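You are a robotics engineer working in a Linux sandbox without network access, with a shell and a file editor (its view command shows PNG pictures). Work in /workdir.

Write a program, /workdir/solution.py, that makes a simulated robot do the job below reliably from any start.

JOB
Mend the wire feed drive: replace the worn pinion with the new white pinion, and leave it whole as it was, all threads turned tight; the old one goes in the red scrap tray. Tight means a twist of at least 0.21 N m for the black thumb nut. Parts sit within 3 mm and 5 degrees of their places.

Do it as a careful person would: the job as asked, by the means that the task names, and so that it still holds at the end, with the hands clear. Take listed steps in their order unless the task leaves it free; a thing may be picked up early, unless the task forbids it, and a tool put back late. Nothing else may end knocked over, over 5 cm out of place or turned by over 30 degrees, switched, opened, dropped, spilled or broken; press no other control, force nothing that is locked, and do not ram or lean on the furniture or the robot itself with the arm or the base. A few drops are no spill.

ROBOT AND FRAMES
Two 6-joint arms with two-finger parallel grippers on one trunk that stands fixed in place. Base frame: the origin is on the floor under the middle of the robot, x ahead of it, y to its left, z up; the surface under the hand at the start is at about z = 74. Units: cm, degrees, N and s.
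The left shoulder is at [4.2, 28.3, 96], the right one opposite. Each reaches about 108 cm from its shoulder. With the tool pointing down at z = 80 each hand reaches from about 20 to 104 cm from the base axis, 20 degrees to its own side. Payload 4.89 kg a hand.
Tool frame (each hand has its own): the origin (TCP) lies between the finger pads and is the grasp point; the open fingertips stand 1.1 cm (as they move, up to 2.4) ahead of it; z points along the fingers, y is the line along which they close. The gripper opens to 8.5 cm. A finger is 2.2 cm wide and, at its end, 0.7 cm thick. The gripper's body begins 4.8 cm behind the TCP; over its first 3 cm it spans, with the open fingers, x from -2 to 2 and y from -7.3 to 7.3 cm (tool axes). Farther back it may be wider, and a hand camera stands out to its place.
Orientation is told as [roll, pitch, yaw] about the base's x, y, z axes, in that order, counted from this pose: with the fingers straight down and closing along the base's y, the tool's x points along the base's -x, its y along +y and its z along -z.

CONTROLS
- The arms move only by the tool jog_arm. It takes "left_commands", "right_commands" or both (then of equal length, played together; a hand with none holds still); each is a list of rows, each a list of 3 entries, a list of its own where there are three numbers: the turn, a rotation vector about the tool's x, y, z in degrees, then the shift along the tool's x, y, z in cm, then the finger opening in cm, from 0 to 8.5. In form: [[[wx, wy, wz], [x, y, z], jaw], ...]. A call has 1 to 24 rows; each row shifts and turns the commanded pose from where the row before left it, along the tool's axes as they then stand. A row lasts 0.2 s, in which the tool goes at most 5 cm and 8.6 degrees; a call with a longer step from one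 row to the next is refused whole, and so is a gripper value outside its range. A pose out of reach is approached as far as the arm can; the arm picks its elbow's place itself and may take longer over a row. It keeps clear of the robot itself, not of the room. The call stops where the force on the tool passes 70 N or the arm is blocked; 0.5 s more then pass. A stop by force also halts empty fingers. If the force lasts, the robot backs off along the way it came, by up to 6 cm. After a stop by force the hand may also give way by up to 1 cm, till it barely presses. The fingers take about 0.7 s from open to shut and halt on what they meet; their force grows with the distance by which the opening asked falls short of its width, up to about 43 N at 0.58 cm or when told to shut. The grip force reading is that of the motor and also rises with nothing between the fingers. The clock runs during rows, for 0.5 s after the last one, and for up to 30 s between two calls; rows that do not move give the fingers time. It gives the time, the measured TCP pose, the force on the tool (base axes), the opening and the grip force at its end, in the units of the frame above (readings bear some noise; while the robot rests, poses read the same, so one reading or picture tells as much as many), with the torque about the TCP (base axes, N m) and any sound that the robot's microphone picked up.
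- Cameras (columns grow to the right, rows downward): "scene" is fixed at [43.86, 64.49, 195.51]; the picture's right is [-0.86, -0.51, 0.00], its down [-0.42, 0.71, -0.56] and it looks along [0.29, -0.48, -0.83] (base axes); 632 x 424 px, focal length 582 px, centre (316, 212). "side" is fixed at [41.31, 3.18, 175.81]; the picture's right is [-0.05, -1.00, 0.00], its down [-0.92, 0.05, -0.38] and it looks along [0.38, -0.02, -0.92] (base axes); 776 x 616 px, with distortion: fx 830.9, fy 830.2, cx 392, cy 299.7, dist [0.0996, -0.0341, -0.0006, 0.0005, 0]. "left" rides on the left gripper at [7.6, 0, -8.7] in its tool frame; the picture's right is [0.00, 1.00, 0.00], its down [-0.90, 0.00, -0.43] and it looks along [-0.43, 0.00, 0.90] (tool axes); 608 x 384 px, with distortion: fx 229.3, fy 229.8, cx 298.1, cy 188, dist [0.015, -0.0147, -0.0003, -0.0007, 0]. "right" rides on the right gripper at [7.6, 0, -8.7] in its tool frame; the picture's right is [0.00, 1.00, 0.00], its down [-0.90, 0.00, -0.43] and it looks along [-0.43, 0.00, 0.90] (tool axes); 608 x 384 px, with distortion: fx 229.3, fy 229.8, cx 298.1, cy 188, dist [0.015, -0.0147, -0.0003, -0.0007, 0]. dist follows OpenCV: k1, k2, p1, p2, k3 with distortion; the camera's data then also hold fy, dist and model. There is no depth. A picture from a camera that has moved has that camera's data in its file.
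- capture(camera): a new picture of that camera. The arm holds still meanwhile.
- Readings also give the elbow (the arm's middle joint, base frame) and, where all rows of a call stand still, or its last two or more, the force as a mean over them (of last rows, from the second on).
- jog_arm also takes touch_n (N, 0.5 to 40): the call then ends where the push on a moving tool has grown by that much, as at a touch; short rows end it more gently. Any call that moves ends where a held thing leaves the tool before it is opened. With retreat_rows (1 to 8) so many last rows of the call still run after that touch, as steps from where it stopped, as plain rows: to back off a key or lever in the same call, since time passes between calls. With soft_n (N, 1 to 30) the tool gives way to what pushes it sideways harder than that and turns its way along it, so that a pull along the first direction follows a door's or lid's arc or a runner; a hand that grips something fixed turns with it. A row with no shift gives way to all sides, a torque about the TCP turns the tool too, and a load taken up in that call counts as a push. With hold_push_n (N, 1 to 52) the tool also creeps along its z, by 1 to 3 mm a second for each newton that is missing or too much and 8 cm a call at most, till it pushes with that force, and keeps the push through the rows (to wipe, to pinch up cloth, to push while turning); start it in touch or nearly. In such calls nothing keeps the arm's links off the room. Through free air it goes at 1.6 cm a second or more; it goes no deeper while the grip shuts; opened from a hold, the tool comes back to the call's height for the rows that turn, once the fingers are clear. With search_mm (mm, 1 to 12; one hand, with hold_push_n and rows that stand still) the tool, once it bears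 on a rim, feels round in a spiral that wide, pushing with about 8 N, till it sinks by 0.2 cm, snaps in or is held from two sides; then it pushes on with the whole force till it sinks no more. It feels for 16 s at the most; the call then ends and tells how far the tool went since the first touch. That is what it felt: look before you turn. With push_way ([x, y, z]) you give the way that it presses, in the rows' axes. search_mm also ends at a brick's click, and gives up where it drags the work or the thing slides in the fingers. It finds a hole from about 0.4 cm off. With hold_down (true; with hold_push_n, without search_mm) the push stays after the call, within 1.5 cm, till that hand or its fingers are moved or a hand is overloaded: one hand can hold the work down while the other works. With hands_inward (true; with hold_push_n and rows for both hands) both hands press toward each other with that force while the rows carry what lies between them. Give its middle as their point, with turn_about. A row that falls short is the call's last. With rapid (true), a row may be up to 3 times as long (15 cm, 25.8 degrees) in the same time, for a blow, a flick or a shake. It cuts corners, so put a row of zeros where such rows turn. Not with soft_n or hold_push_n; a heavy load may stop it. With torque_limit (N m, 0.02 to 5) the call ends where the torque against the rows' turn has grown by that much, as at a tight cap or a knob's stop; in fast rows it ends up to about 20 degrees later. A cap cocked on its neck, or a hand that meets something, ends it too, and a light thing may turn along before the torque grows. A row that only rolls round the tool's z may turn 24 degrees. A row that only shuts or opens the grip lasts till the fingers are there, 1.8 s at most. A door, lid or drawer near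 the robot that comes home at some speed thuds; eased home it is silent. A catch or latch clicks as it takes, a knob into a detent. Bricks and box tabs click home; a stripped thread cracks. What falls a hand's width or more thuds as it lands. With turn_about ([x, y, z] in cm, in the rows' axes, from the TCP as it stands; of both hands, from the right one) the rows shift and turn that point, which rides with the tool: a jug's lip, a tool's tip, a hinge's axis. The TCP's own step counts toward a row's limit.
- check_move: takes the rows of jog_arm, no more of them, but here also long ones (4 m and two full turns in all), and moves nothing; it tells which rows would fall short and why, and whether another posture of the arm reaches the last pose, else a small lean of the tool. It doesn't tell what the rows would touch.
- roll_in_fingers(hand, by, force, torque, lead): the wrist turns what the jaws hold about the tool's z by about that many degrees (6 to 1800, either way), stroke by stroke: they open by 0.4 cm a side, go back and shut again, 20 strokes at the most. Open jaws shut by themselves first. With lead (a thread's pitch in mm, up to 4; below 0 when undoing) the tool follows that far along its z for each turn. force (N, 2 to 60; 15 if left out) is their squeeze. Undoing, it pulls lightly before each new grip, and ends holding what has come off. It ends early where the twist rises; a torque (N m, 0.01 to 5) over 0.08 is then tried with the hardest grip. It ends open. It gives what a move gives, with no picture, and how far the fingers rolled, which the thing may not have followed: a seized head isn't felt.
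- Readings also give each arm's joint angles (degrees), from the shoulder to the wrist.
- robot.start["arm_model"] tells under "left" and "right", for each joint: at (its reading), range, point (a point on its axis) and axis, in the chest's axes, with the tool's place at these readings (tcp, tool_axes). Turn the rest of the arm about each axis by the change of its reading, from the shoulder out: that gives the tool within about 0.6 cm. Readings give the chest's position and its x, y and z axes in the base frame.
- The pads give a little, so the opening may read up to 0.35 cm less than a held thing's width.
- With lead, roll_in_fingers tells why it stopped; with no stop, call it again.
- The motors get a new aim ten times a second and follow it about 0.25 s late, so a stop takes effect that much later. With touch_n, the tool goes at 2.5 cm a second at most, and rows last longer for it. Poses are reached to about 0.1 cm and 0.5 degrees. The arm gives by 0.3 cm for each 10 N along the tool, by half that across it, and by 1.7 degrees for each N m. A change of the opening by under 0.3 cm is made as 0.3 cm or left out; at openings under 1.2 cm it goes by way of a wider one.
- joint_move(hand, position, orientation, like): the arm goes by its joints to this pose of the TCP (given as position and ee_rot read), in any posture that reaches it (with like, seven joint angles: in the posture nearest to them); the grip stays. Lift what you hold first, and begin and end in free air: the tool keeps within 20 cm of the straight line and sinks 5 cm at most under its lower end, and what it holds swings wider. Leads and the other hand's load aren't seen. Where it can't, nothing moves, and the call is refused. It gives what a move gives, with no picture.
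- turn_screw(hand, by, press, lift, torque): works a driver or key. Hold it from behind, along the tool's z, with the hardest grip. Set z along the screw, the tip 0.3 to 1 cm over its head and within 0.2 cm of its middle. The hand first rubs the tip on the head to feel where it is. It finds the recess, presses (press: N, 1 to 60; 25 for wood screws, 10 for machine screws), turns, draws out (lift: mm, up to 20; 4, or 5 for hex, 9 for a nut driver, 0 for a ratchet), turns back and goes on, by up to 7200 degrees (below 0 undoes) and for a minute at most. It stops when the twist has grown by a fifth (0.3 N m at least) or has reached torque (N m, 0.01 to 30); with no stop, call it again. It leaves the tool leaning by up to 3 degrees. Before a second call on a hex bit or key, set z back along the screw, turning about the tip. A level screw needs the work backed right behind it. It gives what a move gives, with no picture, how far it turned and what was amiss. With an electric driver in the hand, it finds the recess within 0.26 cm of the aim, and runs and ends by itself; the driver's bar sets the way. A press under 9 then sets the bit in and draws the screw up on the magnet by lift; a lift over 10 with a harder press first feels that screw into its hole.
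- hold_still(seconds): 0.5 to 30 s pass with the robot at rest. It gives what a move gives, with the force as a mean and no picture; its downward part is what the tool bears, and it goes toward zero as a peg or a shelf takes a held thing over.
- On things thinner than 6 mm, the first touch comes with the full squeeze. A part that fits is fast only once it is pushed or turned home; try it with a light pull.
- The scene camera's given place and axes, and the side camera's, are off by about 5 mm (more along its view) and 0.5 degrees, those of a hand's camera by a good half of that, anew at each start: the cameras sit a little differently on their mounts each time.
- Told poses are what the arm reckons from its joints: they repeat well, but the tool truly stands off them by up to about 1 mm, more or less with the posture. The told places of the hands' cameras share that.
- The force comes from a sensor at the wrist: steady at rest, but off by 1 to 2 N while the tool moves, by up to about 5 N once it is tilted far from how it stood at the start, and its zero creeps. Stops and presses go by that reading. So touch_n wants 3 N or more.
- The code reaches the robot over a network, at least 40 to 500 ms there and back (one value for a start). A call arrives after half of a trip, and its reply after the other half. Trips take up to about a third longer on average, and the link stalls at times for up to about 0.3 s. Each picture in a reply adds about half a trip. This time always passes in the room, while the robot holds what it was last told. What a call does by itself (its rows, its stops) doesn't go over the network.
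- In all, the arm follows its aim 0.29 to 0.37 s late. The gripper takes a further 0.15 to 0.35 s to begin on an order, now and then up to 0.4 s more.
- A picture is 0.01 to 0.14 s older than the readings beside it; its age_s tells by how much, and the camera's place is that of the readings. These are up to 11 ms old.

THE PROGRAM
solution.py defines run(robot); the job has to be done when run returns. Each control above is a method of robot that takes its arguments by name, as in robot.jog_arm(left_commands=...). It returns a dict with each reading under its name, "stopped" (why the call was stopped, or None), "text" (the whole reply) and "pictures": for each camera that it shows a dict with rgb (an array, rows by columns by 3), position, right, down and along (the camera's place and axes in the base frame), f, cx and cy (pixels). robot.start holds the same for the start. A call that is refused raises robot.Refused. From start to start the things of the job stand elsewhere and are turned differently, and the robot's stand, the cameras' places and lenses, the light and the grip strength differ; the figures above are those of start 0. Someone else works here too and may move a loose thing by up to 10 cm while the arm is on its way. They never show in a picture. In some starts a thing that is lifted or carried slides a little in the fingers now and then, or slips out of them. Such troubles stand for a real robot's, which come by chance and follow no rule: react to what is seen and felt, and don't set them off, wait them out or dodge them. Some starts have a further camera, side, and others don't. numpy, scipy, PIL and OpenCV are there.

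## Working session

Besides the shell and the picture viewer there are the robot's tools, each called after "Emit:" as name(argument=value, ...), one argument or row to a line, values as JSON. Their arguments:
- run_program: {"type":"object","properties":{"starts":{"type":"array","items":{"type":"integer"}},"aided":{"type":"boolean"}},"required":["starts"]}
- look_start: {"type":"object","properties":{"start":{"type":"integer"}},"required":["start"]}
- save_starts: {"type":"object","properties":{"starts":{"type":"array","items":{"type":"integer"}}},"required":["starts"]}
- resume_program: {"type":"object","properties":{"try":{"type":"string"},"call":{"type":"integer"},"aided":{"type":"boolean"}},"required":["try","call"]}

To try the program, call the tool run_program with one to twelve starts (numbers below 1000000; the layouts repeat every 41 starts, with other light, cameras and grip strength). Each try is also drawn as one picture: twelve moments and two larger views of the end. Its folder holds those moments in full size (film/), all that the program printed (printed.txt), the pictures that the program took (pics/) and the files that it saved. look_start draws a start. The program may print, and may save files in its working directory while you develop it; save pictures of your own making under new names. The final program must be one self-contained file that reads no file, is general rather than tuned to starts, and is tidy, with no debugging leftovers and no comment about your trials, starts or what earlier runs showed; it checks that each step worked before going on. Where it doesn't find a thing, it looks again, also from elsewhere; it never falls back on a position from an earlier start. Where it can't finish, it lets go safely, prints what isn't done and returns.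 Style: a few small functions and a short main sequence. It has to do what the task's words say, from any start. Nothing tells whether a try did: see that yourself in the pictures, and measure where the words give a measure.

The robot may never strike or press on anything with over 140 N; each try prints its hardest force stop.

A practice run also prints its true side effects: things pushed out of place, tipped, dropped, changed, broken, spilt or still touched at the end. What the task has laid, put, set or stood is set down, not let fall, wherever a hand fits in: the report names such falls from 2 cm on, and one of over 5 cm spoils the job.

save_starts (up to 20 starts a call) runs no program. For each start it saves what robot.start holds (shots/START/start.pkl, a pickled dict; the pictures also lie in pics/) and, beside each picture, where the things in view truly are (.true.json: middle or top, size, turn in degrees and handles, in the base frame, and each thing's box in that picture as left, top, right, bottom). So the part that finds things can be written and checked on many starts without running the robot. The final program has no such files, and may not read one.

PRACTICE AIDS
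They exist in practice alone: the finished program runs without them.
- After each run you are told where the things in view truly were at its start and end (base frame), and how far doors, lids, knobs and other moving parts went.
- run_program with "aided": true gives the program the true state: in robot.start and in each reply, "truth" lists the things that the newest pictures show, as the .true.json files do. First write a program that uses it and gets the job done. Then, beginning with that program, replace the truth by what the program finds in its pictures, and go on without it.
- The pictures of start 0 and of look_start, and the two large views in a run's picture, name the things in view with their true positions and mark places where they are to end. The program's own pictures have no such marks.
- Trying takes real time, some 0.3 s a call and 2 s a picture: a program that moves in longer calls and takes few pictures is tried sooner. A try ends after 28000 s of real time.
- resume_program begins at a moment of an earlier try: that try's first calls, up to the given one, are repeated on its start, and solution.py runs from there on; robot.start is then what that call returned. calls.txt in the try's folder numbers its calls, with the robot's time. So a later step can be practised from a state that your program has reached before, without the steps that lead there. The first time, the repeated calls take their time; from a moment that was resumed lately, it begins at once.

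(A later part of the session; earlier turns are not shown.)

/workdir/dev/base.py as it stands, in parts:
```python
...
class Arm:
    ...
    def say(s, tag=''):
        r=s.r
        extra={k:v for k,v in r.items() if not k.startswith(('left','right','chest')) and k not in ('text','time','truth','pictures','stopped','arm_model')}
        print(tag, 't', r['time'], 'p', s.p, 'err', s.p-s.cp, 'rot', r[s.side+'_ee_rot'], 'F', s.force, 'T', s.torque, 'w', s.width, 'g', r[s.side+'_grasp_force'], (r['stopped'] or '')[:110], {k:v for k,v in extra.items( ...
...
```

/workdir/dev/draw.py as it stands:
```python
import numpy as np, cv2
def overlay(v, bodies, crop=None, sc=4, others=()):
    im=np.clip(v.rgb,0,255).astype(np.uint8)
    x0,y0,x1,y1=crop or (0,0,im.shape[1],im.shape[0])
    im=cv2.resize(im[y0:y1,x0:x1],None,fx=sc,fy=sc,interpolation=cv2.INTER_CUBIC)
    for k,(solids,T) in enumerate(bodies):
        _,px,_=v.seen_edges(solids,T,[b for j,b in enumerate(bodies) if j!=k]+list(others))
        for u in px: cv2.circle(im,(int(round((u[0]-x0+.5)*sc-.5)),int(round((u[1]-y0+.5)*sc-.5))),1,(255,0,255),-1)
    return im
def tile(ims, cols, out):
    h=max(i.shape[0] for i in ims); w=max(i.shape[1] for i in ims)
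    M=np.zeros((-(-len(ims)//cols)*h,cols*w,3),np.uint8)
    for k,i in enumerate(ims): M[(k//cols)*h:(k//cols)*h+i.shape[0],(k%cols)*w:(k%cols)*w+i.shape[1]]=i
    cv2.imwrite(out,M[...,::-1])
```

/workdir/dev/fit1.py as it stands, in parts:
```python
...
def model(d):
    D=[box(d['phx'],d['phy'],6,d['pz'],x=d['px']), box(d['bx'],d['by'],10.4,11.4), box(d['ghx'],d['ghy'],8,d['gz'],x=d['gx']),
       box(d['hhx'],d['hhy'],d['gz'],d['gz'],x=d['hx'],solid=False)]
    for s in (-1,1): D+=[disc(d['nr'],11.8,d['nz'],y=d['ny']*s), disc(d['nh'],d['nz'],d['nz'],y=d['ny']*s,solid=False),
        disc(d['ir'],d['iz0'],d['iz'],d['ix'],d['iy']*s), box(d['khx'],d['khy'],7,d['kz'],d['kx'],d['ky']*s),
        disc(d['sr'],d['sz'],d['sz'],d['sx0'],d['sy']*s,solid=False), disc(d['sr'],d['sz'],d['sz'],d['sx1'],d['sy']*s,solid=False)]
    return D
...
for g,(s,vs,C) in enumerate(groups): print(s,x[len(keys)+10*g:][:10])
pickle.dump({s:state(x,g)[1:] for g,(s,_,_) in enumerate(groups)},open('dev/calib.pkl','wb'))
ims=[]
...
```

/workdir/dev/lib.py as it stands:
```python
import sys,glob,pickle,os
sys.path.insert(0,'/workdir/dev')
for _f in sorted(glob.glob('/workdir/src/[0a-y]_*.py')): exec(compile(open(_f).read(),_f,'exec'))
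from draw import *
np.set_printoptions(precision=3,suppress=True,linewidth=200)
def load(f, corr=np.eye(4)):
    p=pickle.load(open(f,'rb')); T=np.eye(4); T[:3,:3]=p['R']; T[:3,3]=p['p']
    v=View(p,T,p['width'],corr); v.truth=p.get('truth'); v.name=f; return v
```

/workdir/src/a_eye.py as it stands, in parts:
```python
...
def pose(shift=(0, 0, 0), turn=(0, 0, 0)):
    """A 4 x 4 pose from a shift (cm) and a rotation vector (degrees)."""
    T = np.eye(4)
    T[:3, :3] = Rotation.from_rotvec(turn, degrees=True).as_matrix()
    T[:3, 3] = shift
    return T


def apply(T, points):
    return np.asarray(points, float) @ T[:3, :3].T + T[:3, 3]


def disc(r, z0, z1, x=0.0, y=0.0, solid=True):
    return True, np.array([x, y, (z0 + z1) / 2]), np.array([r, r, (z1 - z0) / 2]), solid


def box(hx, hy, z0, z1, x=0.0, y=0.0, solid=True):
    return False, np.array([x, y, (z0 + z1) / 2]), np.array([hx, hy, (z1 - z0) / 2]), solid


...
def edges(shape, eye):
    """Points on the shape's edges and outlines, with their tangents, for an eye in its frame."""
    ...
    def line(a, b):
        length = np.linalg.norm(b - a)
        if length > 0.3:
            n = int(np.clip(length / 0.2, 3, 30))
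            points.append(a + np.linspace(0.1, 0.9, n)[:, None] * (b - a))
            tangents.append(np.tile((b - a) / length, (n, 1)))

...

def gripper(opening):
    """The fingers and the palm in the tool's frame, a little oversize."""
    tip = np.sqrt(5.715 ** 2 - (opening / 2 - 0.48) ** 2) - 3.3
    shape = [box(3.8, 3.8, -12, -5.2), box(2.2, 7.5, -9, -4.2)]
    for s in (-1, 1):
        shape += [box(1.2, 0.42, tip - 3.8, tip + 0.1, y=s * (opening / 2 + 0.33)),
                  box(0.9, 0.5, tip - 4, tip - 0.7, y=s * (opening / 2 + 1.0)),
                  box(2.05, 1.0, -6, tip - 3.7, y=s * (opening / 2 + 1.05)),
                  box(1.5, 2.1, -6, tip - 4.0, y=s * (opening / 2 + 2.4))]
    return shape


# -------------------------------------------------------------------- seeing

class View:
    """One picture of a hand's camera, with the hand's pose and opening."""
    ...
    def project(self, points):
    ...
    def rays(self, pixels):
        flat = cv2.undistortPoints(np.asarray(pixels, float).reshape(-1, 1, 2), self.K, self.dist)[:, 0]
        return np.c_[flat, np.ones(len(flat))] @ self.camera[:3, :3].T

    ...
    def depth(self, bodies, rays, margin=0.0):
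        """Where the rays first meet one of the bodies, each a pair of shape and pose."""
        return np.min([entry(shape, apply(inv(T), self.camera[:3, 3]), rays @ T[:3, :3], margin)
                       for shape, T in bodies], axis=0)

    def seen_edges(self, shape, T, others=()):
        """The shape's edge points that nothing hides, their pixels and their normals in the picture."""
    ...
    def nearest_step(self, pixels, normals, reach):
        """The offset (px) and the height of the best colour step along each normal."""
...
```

View /workdir/v/a.png

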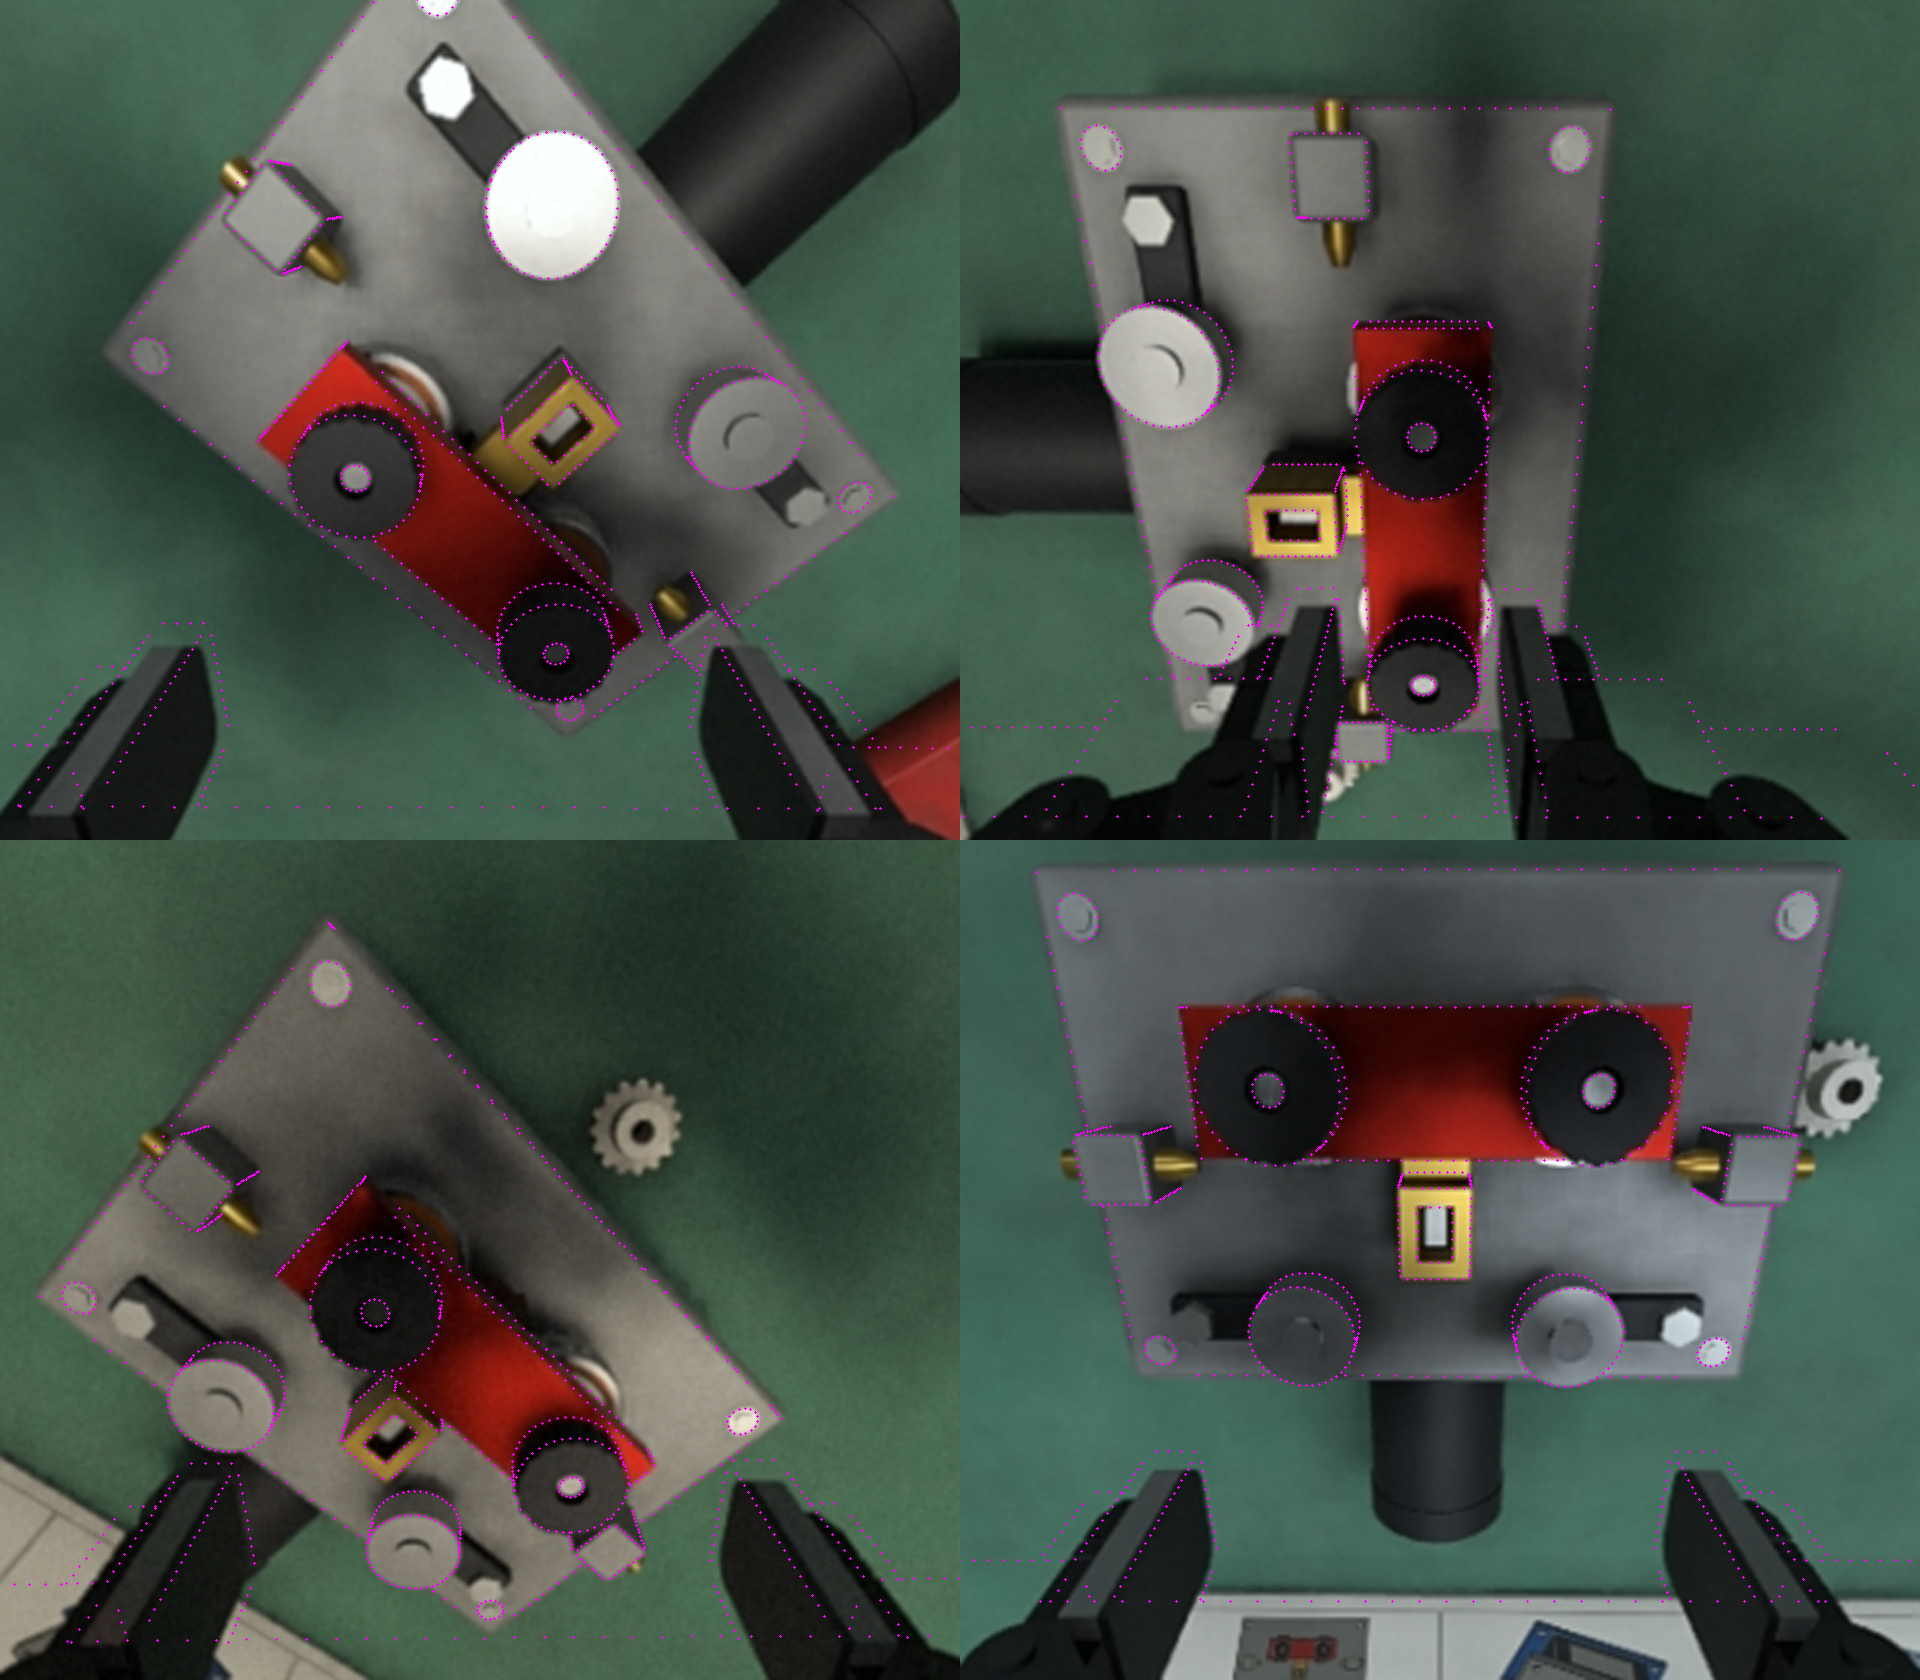

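```bash
cd /workdir && python - <<'EOF'
import re
s=open('src/a_eye.py').read()
a=s.index('def gripper'); b=s.index('# ----',a)
s=s[:a]+'''def gripper(opening):
    """The fingers and the palm in the tool's frame, a little oversize."""
    tip = np.sqrt(5.715 ** 2 - (opening / 2 - 0.48) ** 2) - 3.35
    shape = [box(3.8, 3.8, -12, -6.6)]
    for s in (-1, 1):
        shape += [box(1.15, 0.42, tip - 3.8, tip, y=s * (opening / 2 + 0.33)),
                  box(0.9, 0.5, tip - 4, tip - 0.7, y=s * (opening / 2 + 1.0)),
                  box(1.8, 1.0, -8, tip - 3.7, y=s * (opening / 2 + 1.05)),
                  box(1.6, 2.1, -8, tip - 4.7, y=s * (opening / 2 + 2.8))]
    return shape


'''+s[b:]
open('src/a_eye.py','w').write(s)
EOF
cat > dev/fit2.py <<'EOF'
from lib import *
D0,M0=pickle.load(open('dev/calib.pkl','rb'))[0]
def L(*names): return [load('runs/%s_start0/%s.pkl'%tuple(n.split('/')),M0) for n in names]
def under(v,dx=0): 
    return pose([v.tool[0,3]+dx,v.tool[1,3],74])
def dimfit(model,d,groups,others=()):
    d={k:v+0.00131 for k,v in d.items()}; keys=list(d); K=len(keys)
    x=np.r_[[d[k] for k in keys], np.zeros(3*len(groups))]; x0=x.copy(); spread=np.r_[[.1]*K,[.3,.3,3]*len(groups)]
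    def state(x,g):
        q=x[K+3*g:][:3]; return model(dict(zip(keys,x))), groups[g][0]@pose([q[0],q[1],0],(0,0,q[2]))
    for it,reach in enumerate((6,5,4,3,3,2,2,2,2)):
        H=np.diag(1/spread**2); b=-(x-x0)/spread**2; allr=[]
        for g,(_,vs) in enumerate(groups):
            S,T=state(x,g); idx=list(range(K))+list(range(K+3*g,K+3*g+3))
            for v in vs:
                pts,px,n=v.seen_edges(S,T,others); keep=v.keep
                if len(px)<10: continue
                off,h=v.nearest_step(px,n,reach); eye=apply(inv(T),v.camera[:3,3]); J=np.zeros((len(px),len(idx)))
                for j,i in enumerate(idx):
                    if it<2 and i<K: continue
                    y=x.copy(); y[i]+=1e-5; S2,T2=state(y,g)
                    P=edges(S2,eye)[0][keep] if i<K else pts
                    J[:,j]=((v.project(apply(T2,P))-px)*n).sum(1)/1e-5
                w=np.clip(h/20,0,1)**2/(1+(off/(0.3*reach))**2)
                H[np.ix_(idx,idx)]+=J.T@(w[:,None]*J); b[idx]+=J.T@(w*off); allr.append(off[h>15])
        x+=np.linalg.solve(H,b)
    print(round(np.median(np.abs(np.concatenate(allr))),2),{k:round(float(v),2) for k,v in zip(keys,x)}, x[K:].reshape(-1,3).round(2).tolist())
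    ims=[]
    for g,(_,vs) in enumerate(groups):
        S,T=state(x,g)
        for v in vs:
            c=v.project(apply(T,[[0,0,1]]))[0].astype(int); c=np.clip(c,40,[560,340])
            ims.append(overlay(v,[(S,T),v.hand],(c[0]-40,c[1]-40,c[0]+40,c[1]+40),4,others))
    return ims
ims=[]
posts=[([disc(.62,7,10.3,y=3.2*s) for s in (-1,1)]+[disc(.4,7,12.8,y=3.2*s) for s in (-1,1)],D0)]
t=L('006/roller0_table','006/roller0_put')
ims+=dimfit(lambda d:[disc(d['r'],0,d['z']),disc(d['hr'],d['z'],d['hz']),disc(d['b'],d['hz'],d['hz'],solid=False),disc(d['o1'],d['z'],d['z'],solid=False),disc(d['o2'],d['z'],d['z'],solid=False)],
  dict(r=1.95,z=1.3,hr=1.14,hz=2.4,b=.7,o1=1.45,o2=1.7),[(D0@pose([0,3.2,7.9]),L('006/roller_s0','006/roller_s90')),(D0@pose([0,-3.2,7.9]),L('006/roller_s0','006/roller_s90')),(under(t[0]),t)],posts)
t=L('007/guide_table','007/guide_put')
ims+=dimfit(lambda d:[box(d['hx'],d['hy'],0,d['z']),box(d['tx'],d['ty'],d['t0'],d['t1'],x=-d['hx']-d['tx']),box(d['ax'],d['ay'],d['z'],d['z'],solid=False)],
  dict(hx=1.13,hy=.9,z=2.3,tx=.6,ty=.85,t0=0.01,t1=1.2,ax=.69,ay=.44),[(D0@pose([3.45,0,8]),L('006/guide_s0','006/guide_s90','006/guide_side','007/guide_at')),(under(t[0]),t)],posts)
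t=L('007/cap_table','007/cap_put')
ims+=dimfit(lambda d:[disc(d['r'],0,d['z'])],dict(r=.94,z=1.2),[(D0@pose([0,0,9]),L('007/cap_s0','007/cap_s90','007/cap_t90','007/cap_at')),(under(t[0]),t)],posts)
t=L('007/white_grip','007/white_at','007/white_top','008/white_in')
pin=lambda d:[disc(d['r'],0,d['z']),disc(d['hr'],d['z'],d['hz']),disc(d['b'],d['hz'],d['hz'],solid=False)]
u=L('007/worn_table','007/worn_put')
ims+=dimfit(pin,dict(r=1.38,z=.8,hr=.92,hz=1.9,b=.4),[(under(t[0]),t[:3]),(D0@pose([0,0,7.1]),t[3:]),(under(u[0]),u)],posts)
t=L('006/thumb0_table','006/thumb0_put','006/bar_table');u=L('006/thumb1_table','006/thumb1_put','006/bar_table')
ims+=dimfit(lambda d:[disc(d['r'],d['z0'],d['z']),disc(.9,0,d['z0']),disc(d['b'],d['z'],d['z'],solid=False)],dict(r=1.4,z0=.4,z=1.55,b=.42),[(under(t[0]),t),(under(u[0]),u)])
tile(ims,6,'v/a.png')
EOF
time python dev/fit2.py
```

```text
0.18 {'r': 1.96, 'z': 1.44, 'hr': 1.16, 'hz': 2.46, 'b': 0.72, 'o1': 1.45, 'o2': 1.73} [[-0.02, -0.0, -0.0], [-0.02, -0.0, 0.0], [0.1, -0.18, 0.0]]
0.27 {'hx': 1.14, 'hy': 0.9, 'z': 2.35, 'tx': 0.59, 'ty': 0.89, 't0': 0.04, 't1': 1.02, 'ax': 0.68, 'ay': 0.43} [[-0.01, 0.01, -0.2], [0.13, 0.03, -0.1]]
0.56 {'r': 0.89, 'z': 1.28} [[-0.06, -0.01, -0.0], [0.13, -0.2, 0.0]]
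0.35 {'r': 1.42, 'z': 0.79, 'hr': 0.92, 'hz': 1.93, 'b': 0.42} [[0.07, 0.08, -0.0], [-0.01, -0.05, 0.0], [0.09, 0.05, -0.0]]
0.38 {'r': 1.37, 'z0': 0.42, 'z': 1.55, 'b': 0.41} [[0.08, -0.01, 0.0], [0.07, 0.01, -0.0]]
real	0m1.828s
user	0m1.920s
sys	0m0.072s
```

View /workdir/v/a.png

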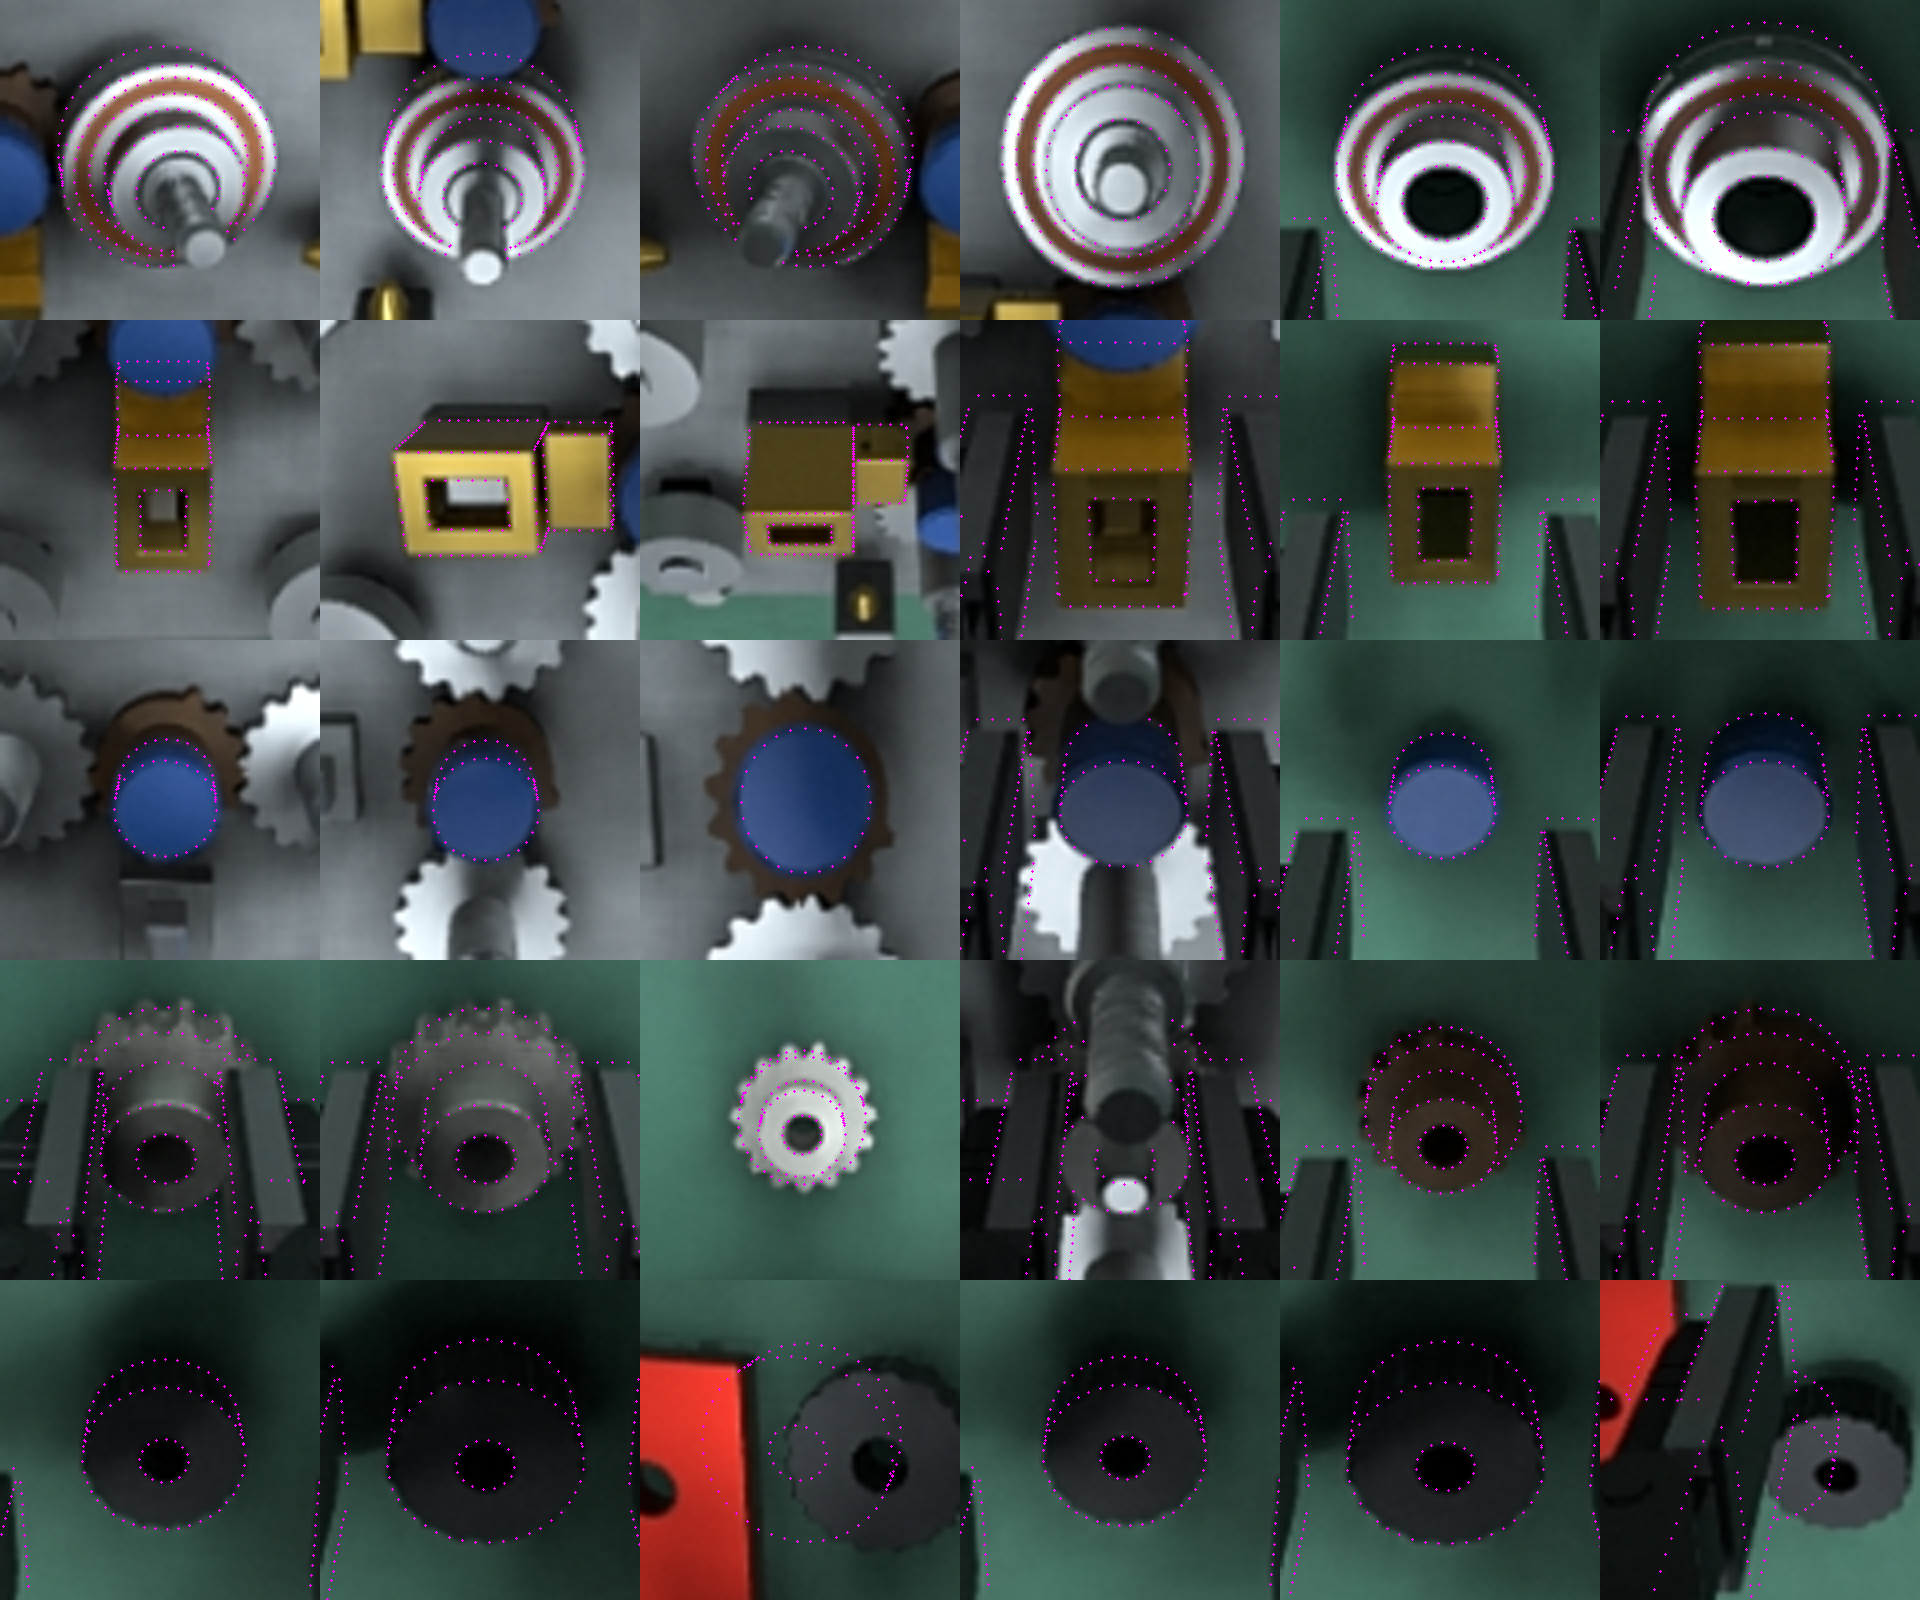

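```bash
cd /workdir && df -h . | tail -1; ls runs/010_start1/pics | head; cat runs/010_start1/pics/*left.json | head -c 700; echo; cat runs/010_start1/calls.txt | head -8 | cut -c1-200; cat > dev/t2.py <<'EOF'
from lib import *
import json
ims=[]
for s in range(40):
    st=pickle.load(open(f'shots/{s}/start.pkl','rb'))
    th={t['name']:t for f in glob.glob(f'shots/{s}/pics/*.true.json') for t in json.load(open(f))['things']}
    C=np.array(th['red bearing bar']['centre']); W=np.array(th['white pinion']['centre']) if 'white pinion' in th else C*np.nan
    print(s,C[:2],(W-C)[:2].round(1), end=' | ')
    if s%4==3: print()
    if s%2==0:
        v=View(st['pictures']['scene'],np.eye(4),8.5,np.eye(4))
        X,Y=np.meshgrid(np.arange(130,25,-.4),np.arange(70,-70,-.4),indexing='ij')
        px=v.project(np.c_[X.ravel(),Y.ravel(),np.full(X.size,74)]).reshape(*X.shape,2).astype(np.float32)
        im=cv2.remap(v.rgb,px[...,0],px[...,1],cv2.INTER_LINEAR).astype(np.uint8)
        for x in (40,50,60): cv2.line(im,(0,int((130-x)/.4)),(349,int((130-x)/.4)),(255,255,0),1)
        cv2.putText(im,str(s),(3,15),0,.6,(255,255,0)); ims.append(im)
tile(ims,5,'v/a.png')
EOF
python dev/t2.py
```

```text
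/dev/vda        252G  1.9G   80G   3% /
000_left.json
000_left.png
000_right.json
000_right.png
000_scene.json
000_scene.png
000_side.json
000_side.png
003_left.json
003_left.png
{"position": [46.75, 13.34, 114.43], "right": [-0.0004, 1.0, -0.002], "down": [0.9033, 0.0012, 0.4291], "along": [0.4291, -0.0017, -0.9033], "f": 229.3, "cx": 298.1, "cy": 188.0, "fy": 229.8, "dist": [0.015, -0.0147, -0.0003, -0.0007, 0], "model": "radial", "age_s": 0.039}{"position": [56.27, 11.99, 112.43], "right": [0.0006, 1.0, -0.0018], "down": [0.7606, 0.0007, 0.6492], "along": [0.6492, -0.0018, -0.7606], "f": 229.3, "cx": 298.1, "cy": 188.0, "fy": 229.8, "dist": [0.015, -0.0147, -0.0003, -0.0007, 0], "model": "radial", "age_s": 0.04}{"position": [61.3, -5.0, 105.76], "right": [-0.0034, 1.0, -0.0044], "down": [0.9034, 0.0049, 0.4286], "along": [0.4286, -0.0026, -0.9034], "f": 229.3, "cx
1 2.6 s jog_arm
2 4.8 s jog_arm
3 5.1 s capture
4 7.9 s jog_arm
5 8.2 s capture
6 13.4 s jog_arm
7 13.8 s capture
8 17.9 s jog_arm
0 [77. 10.] [ 0.7 13.9] | 1 [72. -5.] [ 5.1 17.6] | 2 [82. 15.] [ 3.5 13.5] | 3 [77.  5.] [-5.3 16.6] | 
4 [72.  0.] [ 0.5 22.4] | 5 [72.  0.] [-10.9   1.3] | 6 [67.  5.] [ 8.6 12.6] | 7 [77.  5.] [ 4.4 23. ] | 
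8 [72. 10.] [-18.8  12.5] | 9 [82.  0.] [-10.9  -1.4] | 10 [87. 15.] [-9.7 16.3] | 11 [77.  0.] [10.1 18.1] | 
12 [72.  5.] [ 2.7 17.4] | 13 [77.  0.] [11.6 14.4] | 14 [72.  0.] [-3.6 14.3] | 15 [72. 10.] [  6.5 -14.5] | 
16 [82.  5.] [-10.2   4.2] | 17 [67. 10.] [-4.9 25.7] | 18 [82. 10.] [ 7.6 26.4] | 19 [77. 15.] [ 9.6 16.8] | 
20 [72.  5.] [-4.2 27.8] | 21 [67. 15.] [ 2.  13.6] | 22 [67. 10.] [-0.4 17.9] | 23 [82.  0.] [ 7.8 25.9] | 
24 [82.  0.] [ 4.7 14.6] | 25 [77. 15.] [  2.1 -16.4] | 26 [72.  5.] [-6.6 20. ] | 27 [77.  0.] [ 6.  21.5] | 
28 [87. 15.] [ -5.6 -14.8] | 29 [87. 10.] [-13.   -2.6] | 30 [77. 15.] [-18.1   3.7] | 31 [77. 10.] [-8.1 13.3] | 
32 [77.  5.] [ 8.6 17.7] | 33 [77. 25.] [-7.4  0.7] | 34 [67.  5.] [ 1.5 13.8] | 35 [82. 15.] [-2.7 19.7] | 
36 [87. 10.] [-2.1 18.6] | 37 [72.  0.] [-1.7 18.1] | 38 [72.  5.] [-10.3  12.7] | 39 [77.  0.] [ 3.2 13.1] | 
```

View /workdir/v/a.png

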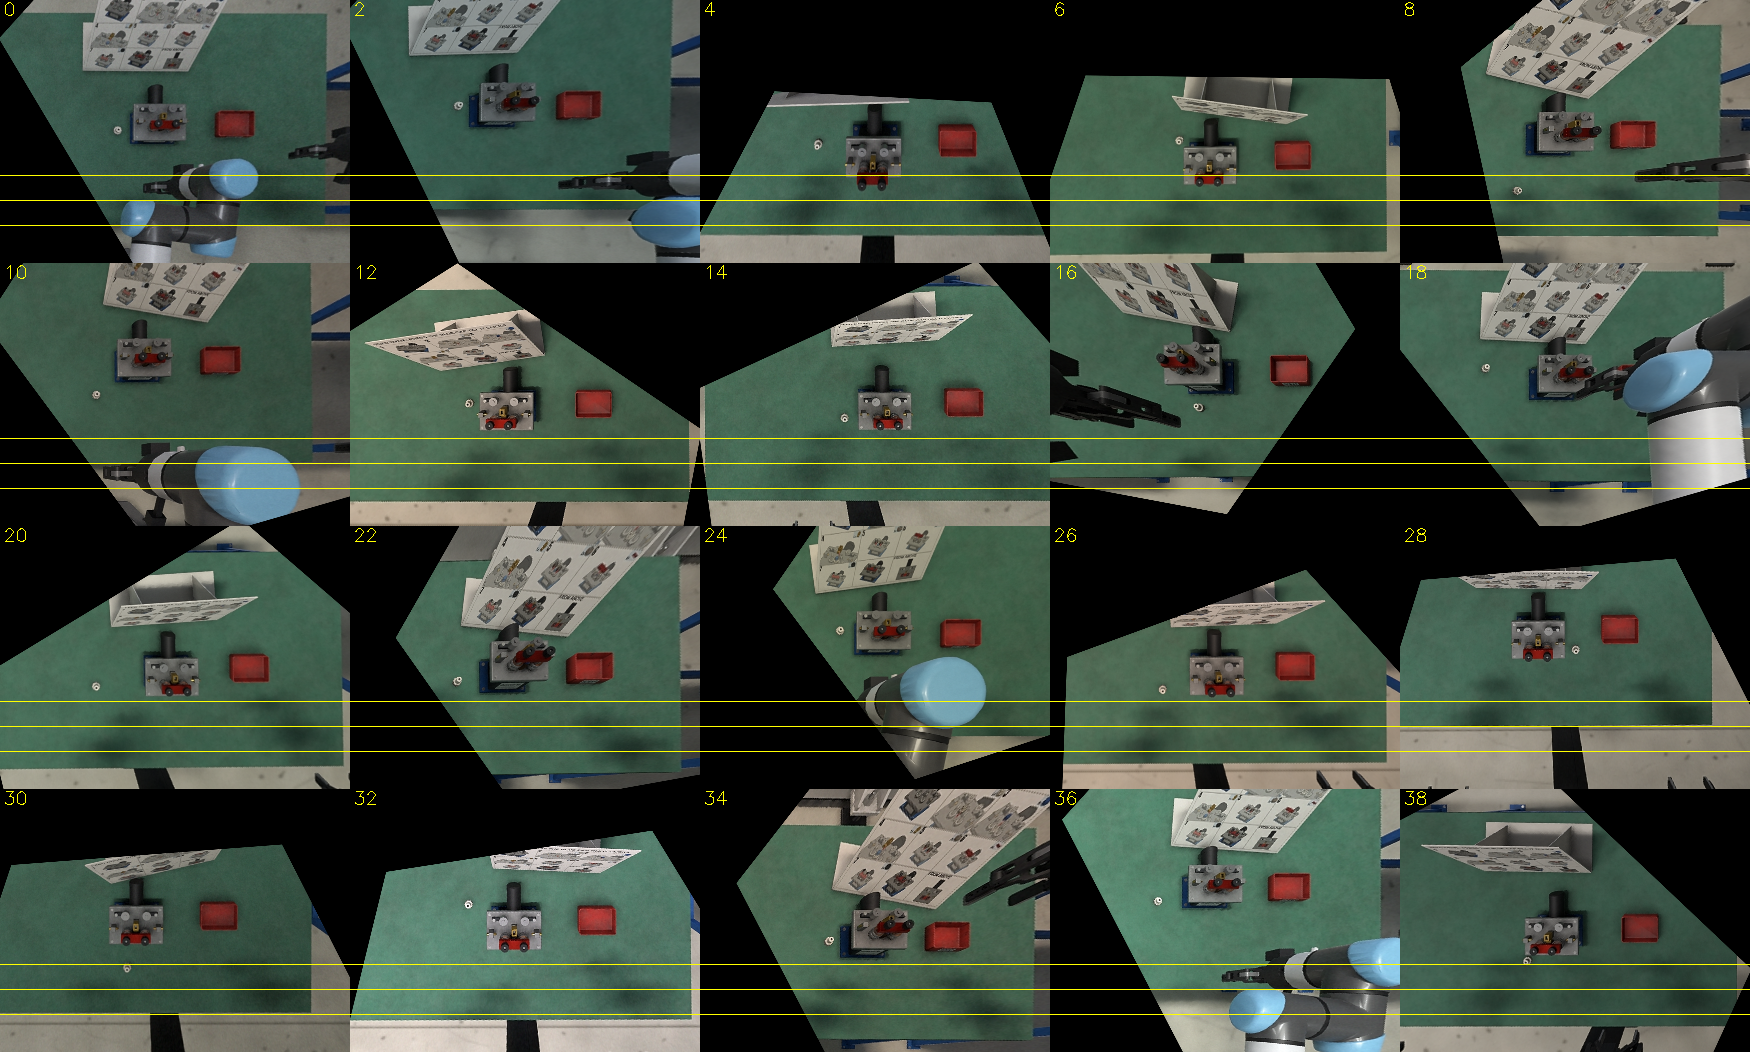

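```bash
cd /workdir && cat > dev/t3.py <<'EOF'
from lib import *
cal=pickle.load(open('dev/calib.pkl','rb'))
def stats(v,shape,T,others=()):
    c=v.project(apply(T,[[0,0,0]]))[0]; g=np.mgrid[-60:60,-60:60].reshape(2,-1).T+c.astype(int)
    g=g[(g>0).all(1)&(g<[607,383]).all(1)]; r=v.rays(g); d=v.depth([(shape,T)],r,-.1); ok=d<v.depth([v.hand,*others],r,.1)
    hsv=cv2.cvtColor(cv2.GaussianBlur(v.rgb,(0,0),1),cv2.COLOR_RGB2HSV)[g[ok,1],g[ok,0]]
    if not len(hsv): return ''
    hsv[:,0]=(hsv[:,0]+60)%360-60
    q=np.percentile(hsv,[10,50,90],axis=0); return 'H%4d%4d%4d S%3d%3d%3d V%4d%4d%4d'%(*q[:,0],*(100*q[:,1]),*q[:,2])
for s in (1,2,3,7,9,14,29,33):
    D,M=cal[s]; v=load(f'runs/010_start{s}/c1.pkl',M); v1=load(f'runs/010_start{s}/s1.pkl',M)
    nuts=([disc(1.4,11.8,13,y=3.2*k) for k in (-1,1)],D); W=[t for t in v1.truth if 'white' in t['name']]
    print(s,'table',stats(v1,[box(3,10,0,.3)],D@pose([-13,0,0])),'| bar',stats(v,[box(1.5,5.2,0,1)],D@pose([0,0,10.4]),[nuts]),'| nut',stats(v,[disc(1.4,0,1.2)],D@pose([0,3.2,11.8])))
    print('   guide',stats(v,[box(1.1,.9,0,2.3)],D@pose([3.45,0,8])),'| plate',stats(v,[box(1,8,0,.3)],D@pose([-3.2,0,6.8])),'| white',stats(v1,[disc(1.2,0,1.2)],pose([*W[0]['centre'][:2],74]),[([box(6.7,9.7,0,7,x=2.2)],D)]) if W else '')
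D,M=cal[0]
for n,sh in (('007/worn_table',disc(1.2,0,1)),('007/cap_table',disc(.9,0,1.2)),('007/guide_table',box(1.1,.9,0,2.3)),('006/roller0_table',disc(1.9,0,1.4)),('006/thumb0_table',disc(1.4,0,1.5))):
    v=load('runs/%s_start0/%s.pkl'%tuple(n.split('/')),M); print(n,stats(v,[sh],pose([*v.tool[:2,3],74])))
for s in range(0,40):
    st=pickle.load(open(f'shots/{s}/start.pkl','rb')); h=cv2.cvtColor(cv2.GaussianBlur(st['pictures']['left']['rgb'].astype(np.float32),(0,0),1),cv2.COLOR_RGB2HSV).reshape(-1,3)
    h=h[(abs(h[:,0]-145)<45)&(h[:,1]>.2)&(h[:,2]>35)]; print(s,np.median(h,0).round(2),end=' ')
EOF
python dev/t3.py
```

```text
1 table H 145 148 150 S 32 34 36 V  48  55  65 | bar H   1   4   5 S 78 91 96 V  27  67 191 | nut H  10  45  64 S  2  4 21 V  35  48  56
   guide H   4  40  42 S 39 65 92 V  25  59  83 | plate H  49  57 153 S  2  4  5 V  41  85 119 | white H  45  48  57 S  9 11 14 V  86 145 188
2 table H 151 153 155 S 34 37 39 V  52  56  66 | bar H   1   3   4 S 76 91 95 V  29  58 168 | nut H   8 172 193 S  2  3  9 V  28  43  50
   guide H   3  43  45 S 39 65 92 V  29  52  74 | plate H 125 139 179 S  2  2  4 V  54  91 141 | white H  61  68  79 S  5  7 10 V  70 125 174
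3 table H 157 159 160 S 33 35 37 V  68  74  90 | bar H   1   3   3 S 69 86 94 V  37  83 223 | nut H   1 215 222 S  8 10 14 V  46  65  76
   guide H   4  43  45 S 29 58 89 V  33  70 100 | plate H 203 208 212 S  6  7  8 V  62 125 186 | white H 110 127 150 S  0  1  3 V 110 182 244
7 table H 143 146 148 S 30 33 34 V  68  73  87 | bar H   2   5   5 S 74 90 95 V  38  89 225 | nut H  14  38  43 S  7  9 24 V  47  62  72
   guide H   5  40  41 S 42 65 92 V  43  75 101 | plate H  42  45  74 S  2  8  9 V  61 121 176 | white H  46  52  61 S  9 13 17 V  96 159 215
9 table H 138 142 145 S 29 32 35 V  50  56  65 | bar H   2   4   5 S 77 91 95 V  37  76 195 | nut H  14  34  40 S  7  8 23 V  38  51  61
   guide H   4  39  40 S 43 65 92 V  31  66  90 | plate H  37  40  45 S  4  8  9 V  52 101 147 | white H  38  40  43 S 12 13 15 V  58 102 116
14 table H 140 143 145 S 30 32 34 V  71  76  81 | bar H   2   4   5 S 76 91 94 V  44  78 180 | nut H  14  45  54 S  6  7 23 V  38  49  57
   guide H   4  40  42 S 42 66 92 V  34  66  86 | plate H  43  48  56 S  5  7  8 V  60  95 131 | white H  43  46  51 S 11 13 16 V 100 156 214
29 table H 102 144 147 S 15 32 35 V  47  54  67 | bar H   1   3   4 S 79 92 96 V  26  58 160 | nut H   7  24  36 S  6  7 22 V  28  39  46
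   guide H   4  37  40 S 45 69 93 V  23  48  68 | plate H  24  33  39 S  5  7  8 V  47  80 127 | white H  32  35  38 S 11 12 14 V  52 100 118
33 table H 131 137 142 S 28 32 34 V  53  61  82 | bar H   1   5   5 S 77 92 96 V  31  74 212 | nut H  18  38  44 S 12 13 29 V  39  54  66
   guide H   4  39  41 S 46 68 94 V  28  62  88 | plate H  39  42  49 S  8 12 14 V  59 107 173 | white H  39  41  43 S 17 18 19 V 102 170 194
007/worn_table H  28  30  33 S 35 48 60 V  20  35  53
007/cap_table H 214 220 221 S 46 47 66 V  80 137 141
007/guide_table H  40  46  66 S 58 74 88 V  20  66 121
006/roller0_table H  19 180 203 S  2  8 43 V  30 128 239
006/thumb0_table H 167 203 210 S 12 15 38 V   9  20  38
0 [159.07   0.37  93.21] 1 [145.22   0.33 101.93] 2 [151.08   0.35  89.25] 3 [159.66   0.36 120.07] 4 [147.72   0.33 105.55] 5 [145.1    0.34  94.56] 6 [123.2    0.26  88.43] 7 [139.56   0.31 120.59] 8 [141.52   0.31  82.14] 9 [139.83   0.31  88.11] 10 [145.17   0.32  87.32] 11 [143.97   0.31  97.31] 12 [137.04   0.31  96.45] 13 [136.41   0.28 111.81] 14 [141.29   0.32 111.07] 15 [155.61   0.34 104.85] 16 [143.86   0.32  92.36] 17 [143.04   0.31 112.37] 18 [145.93   0.32  87.61] 19 [150.61   0.33 122.28] 20 [142.51   0.32  93.64] 21 [139.33   0.28 100.81] 22 [140.11   0.29 105.83] 23 [140.41   0.3   99.35] 24 [142.12   0.33  82.86] 25 [159.86   0.35 111.99] 26 [143.23   0.32 107.01] 27 [134.    0.3 107.9] 28 [153.16   0.33  93.63] 29 [142.41   0.31  80.63] 30 [153.42   0.37  84.38] 31 [149.1    0.33 116.83] 32 [151.33   0.37 112.87] 33 [133.2    0.3  106.26] 34 [134.43   0.28 109.8 ] 35 [138.03   0.3   83.78] 36 [156.15   0.38 132.03] 37 [121.8    0.26 120.53] 38 [144.99   0.32 102.65] 39 [158.99   0.34 108.55] 
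```

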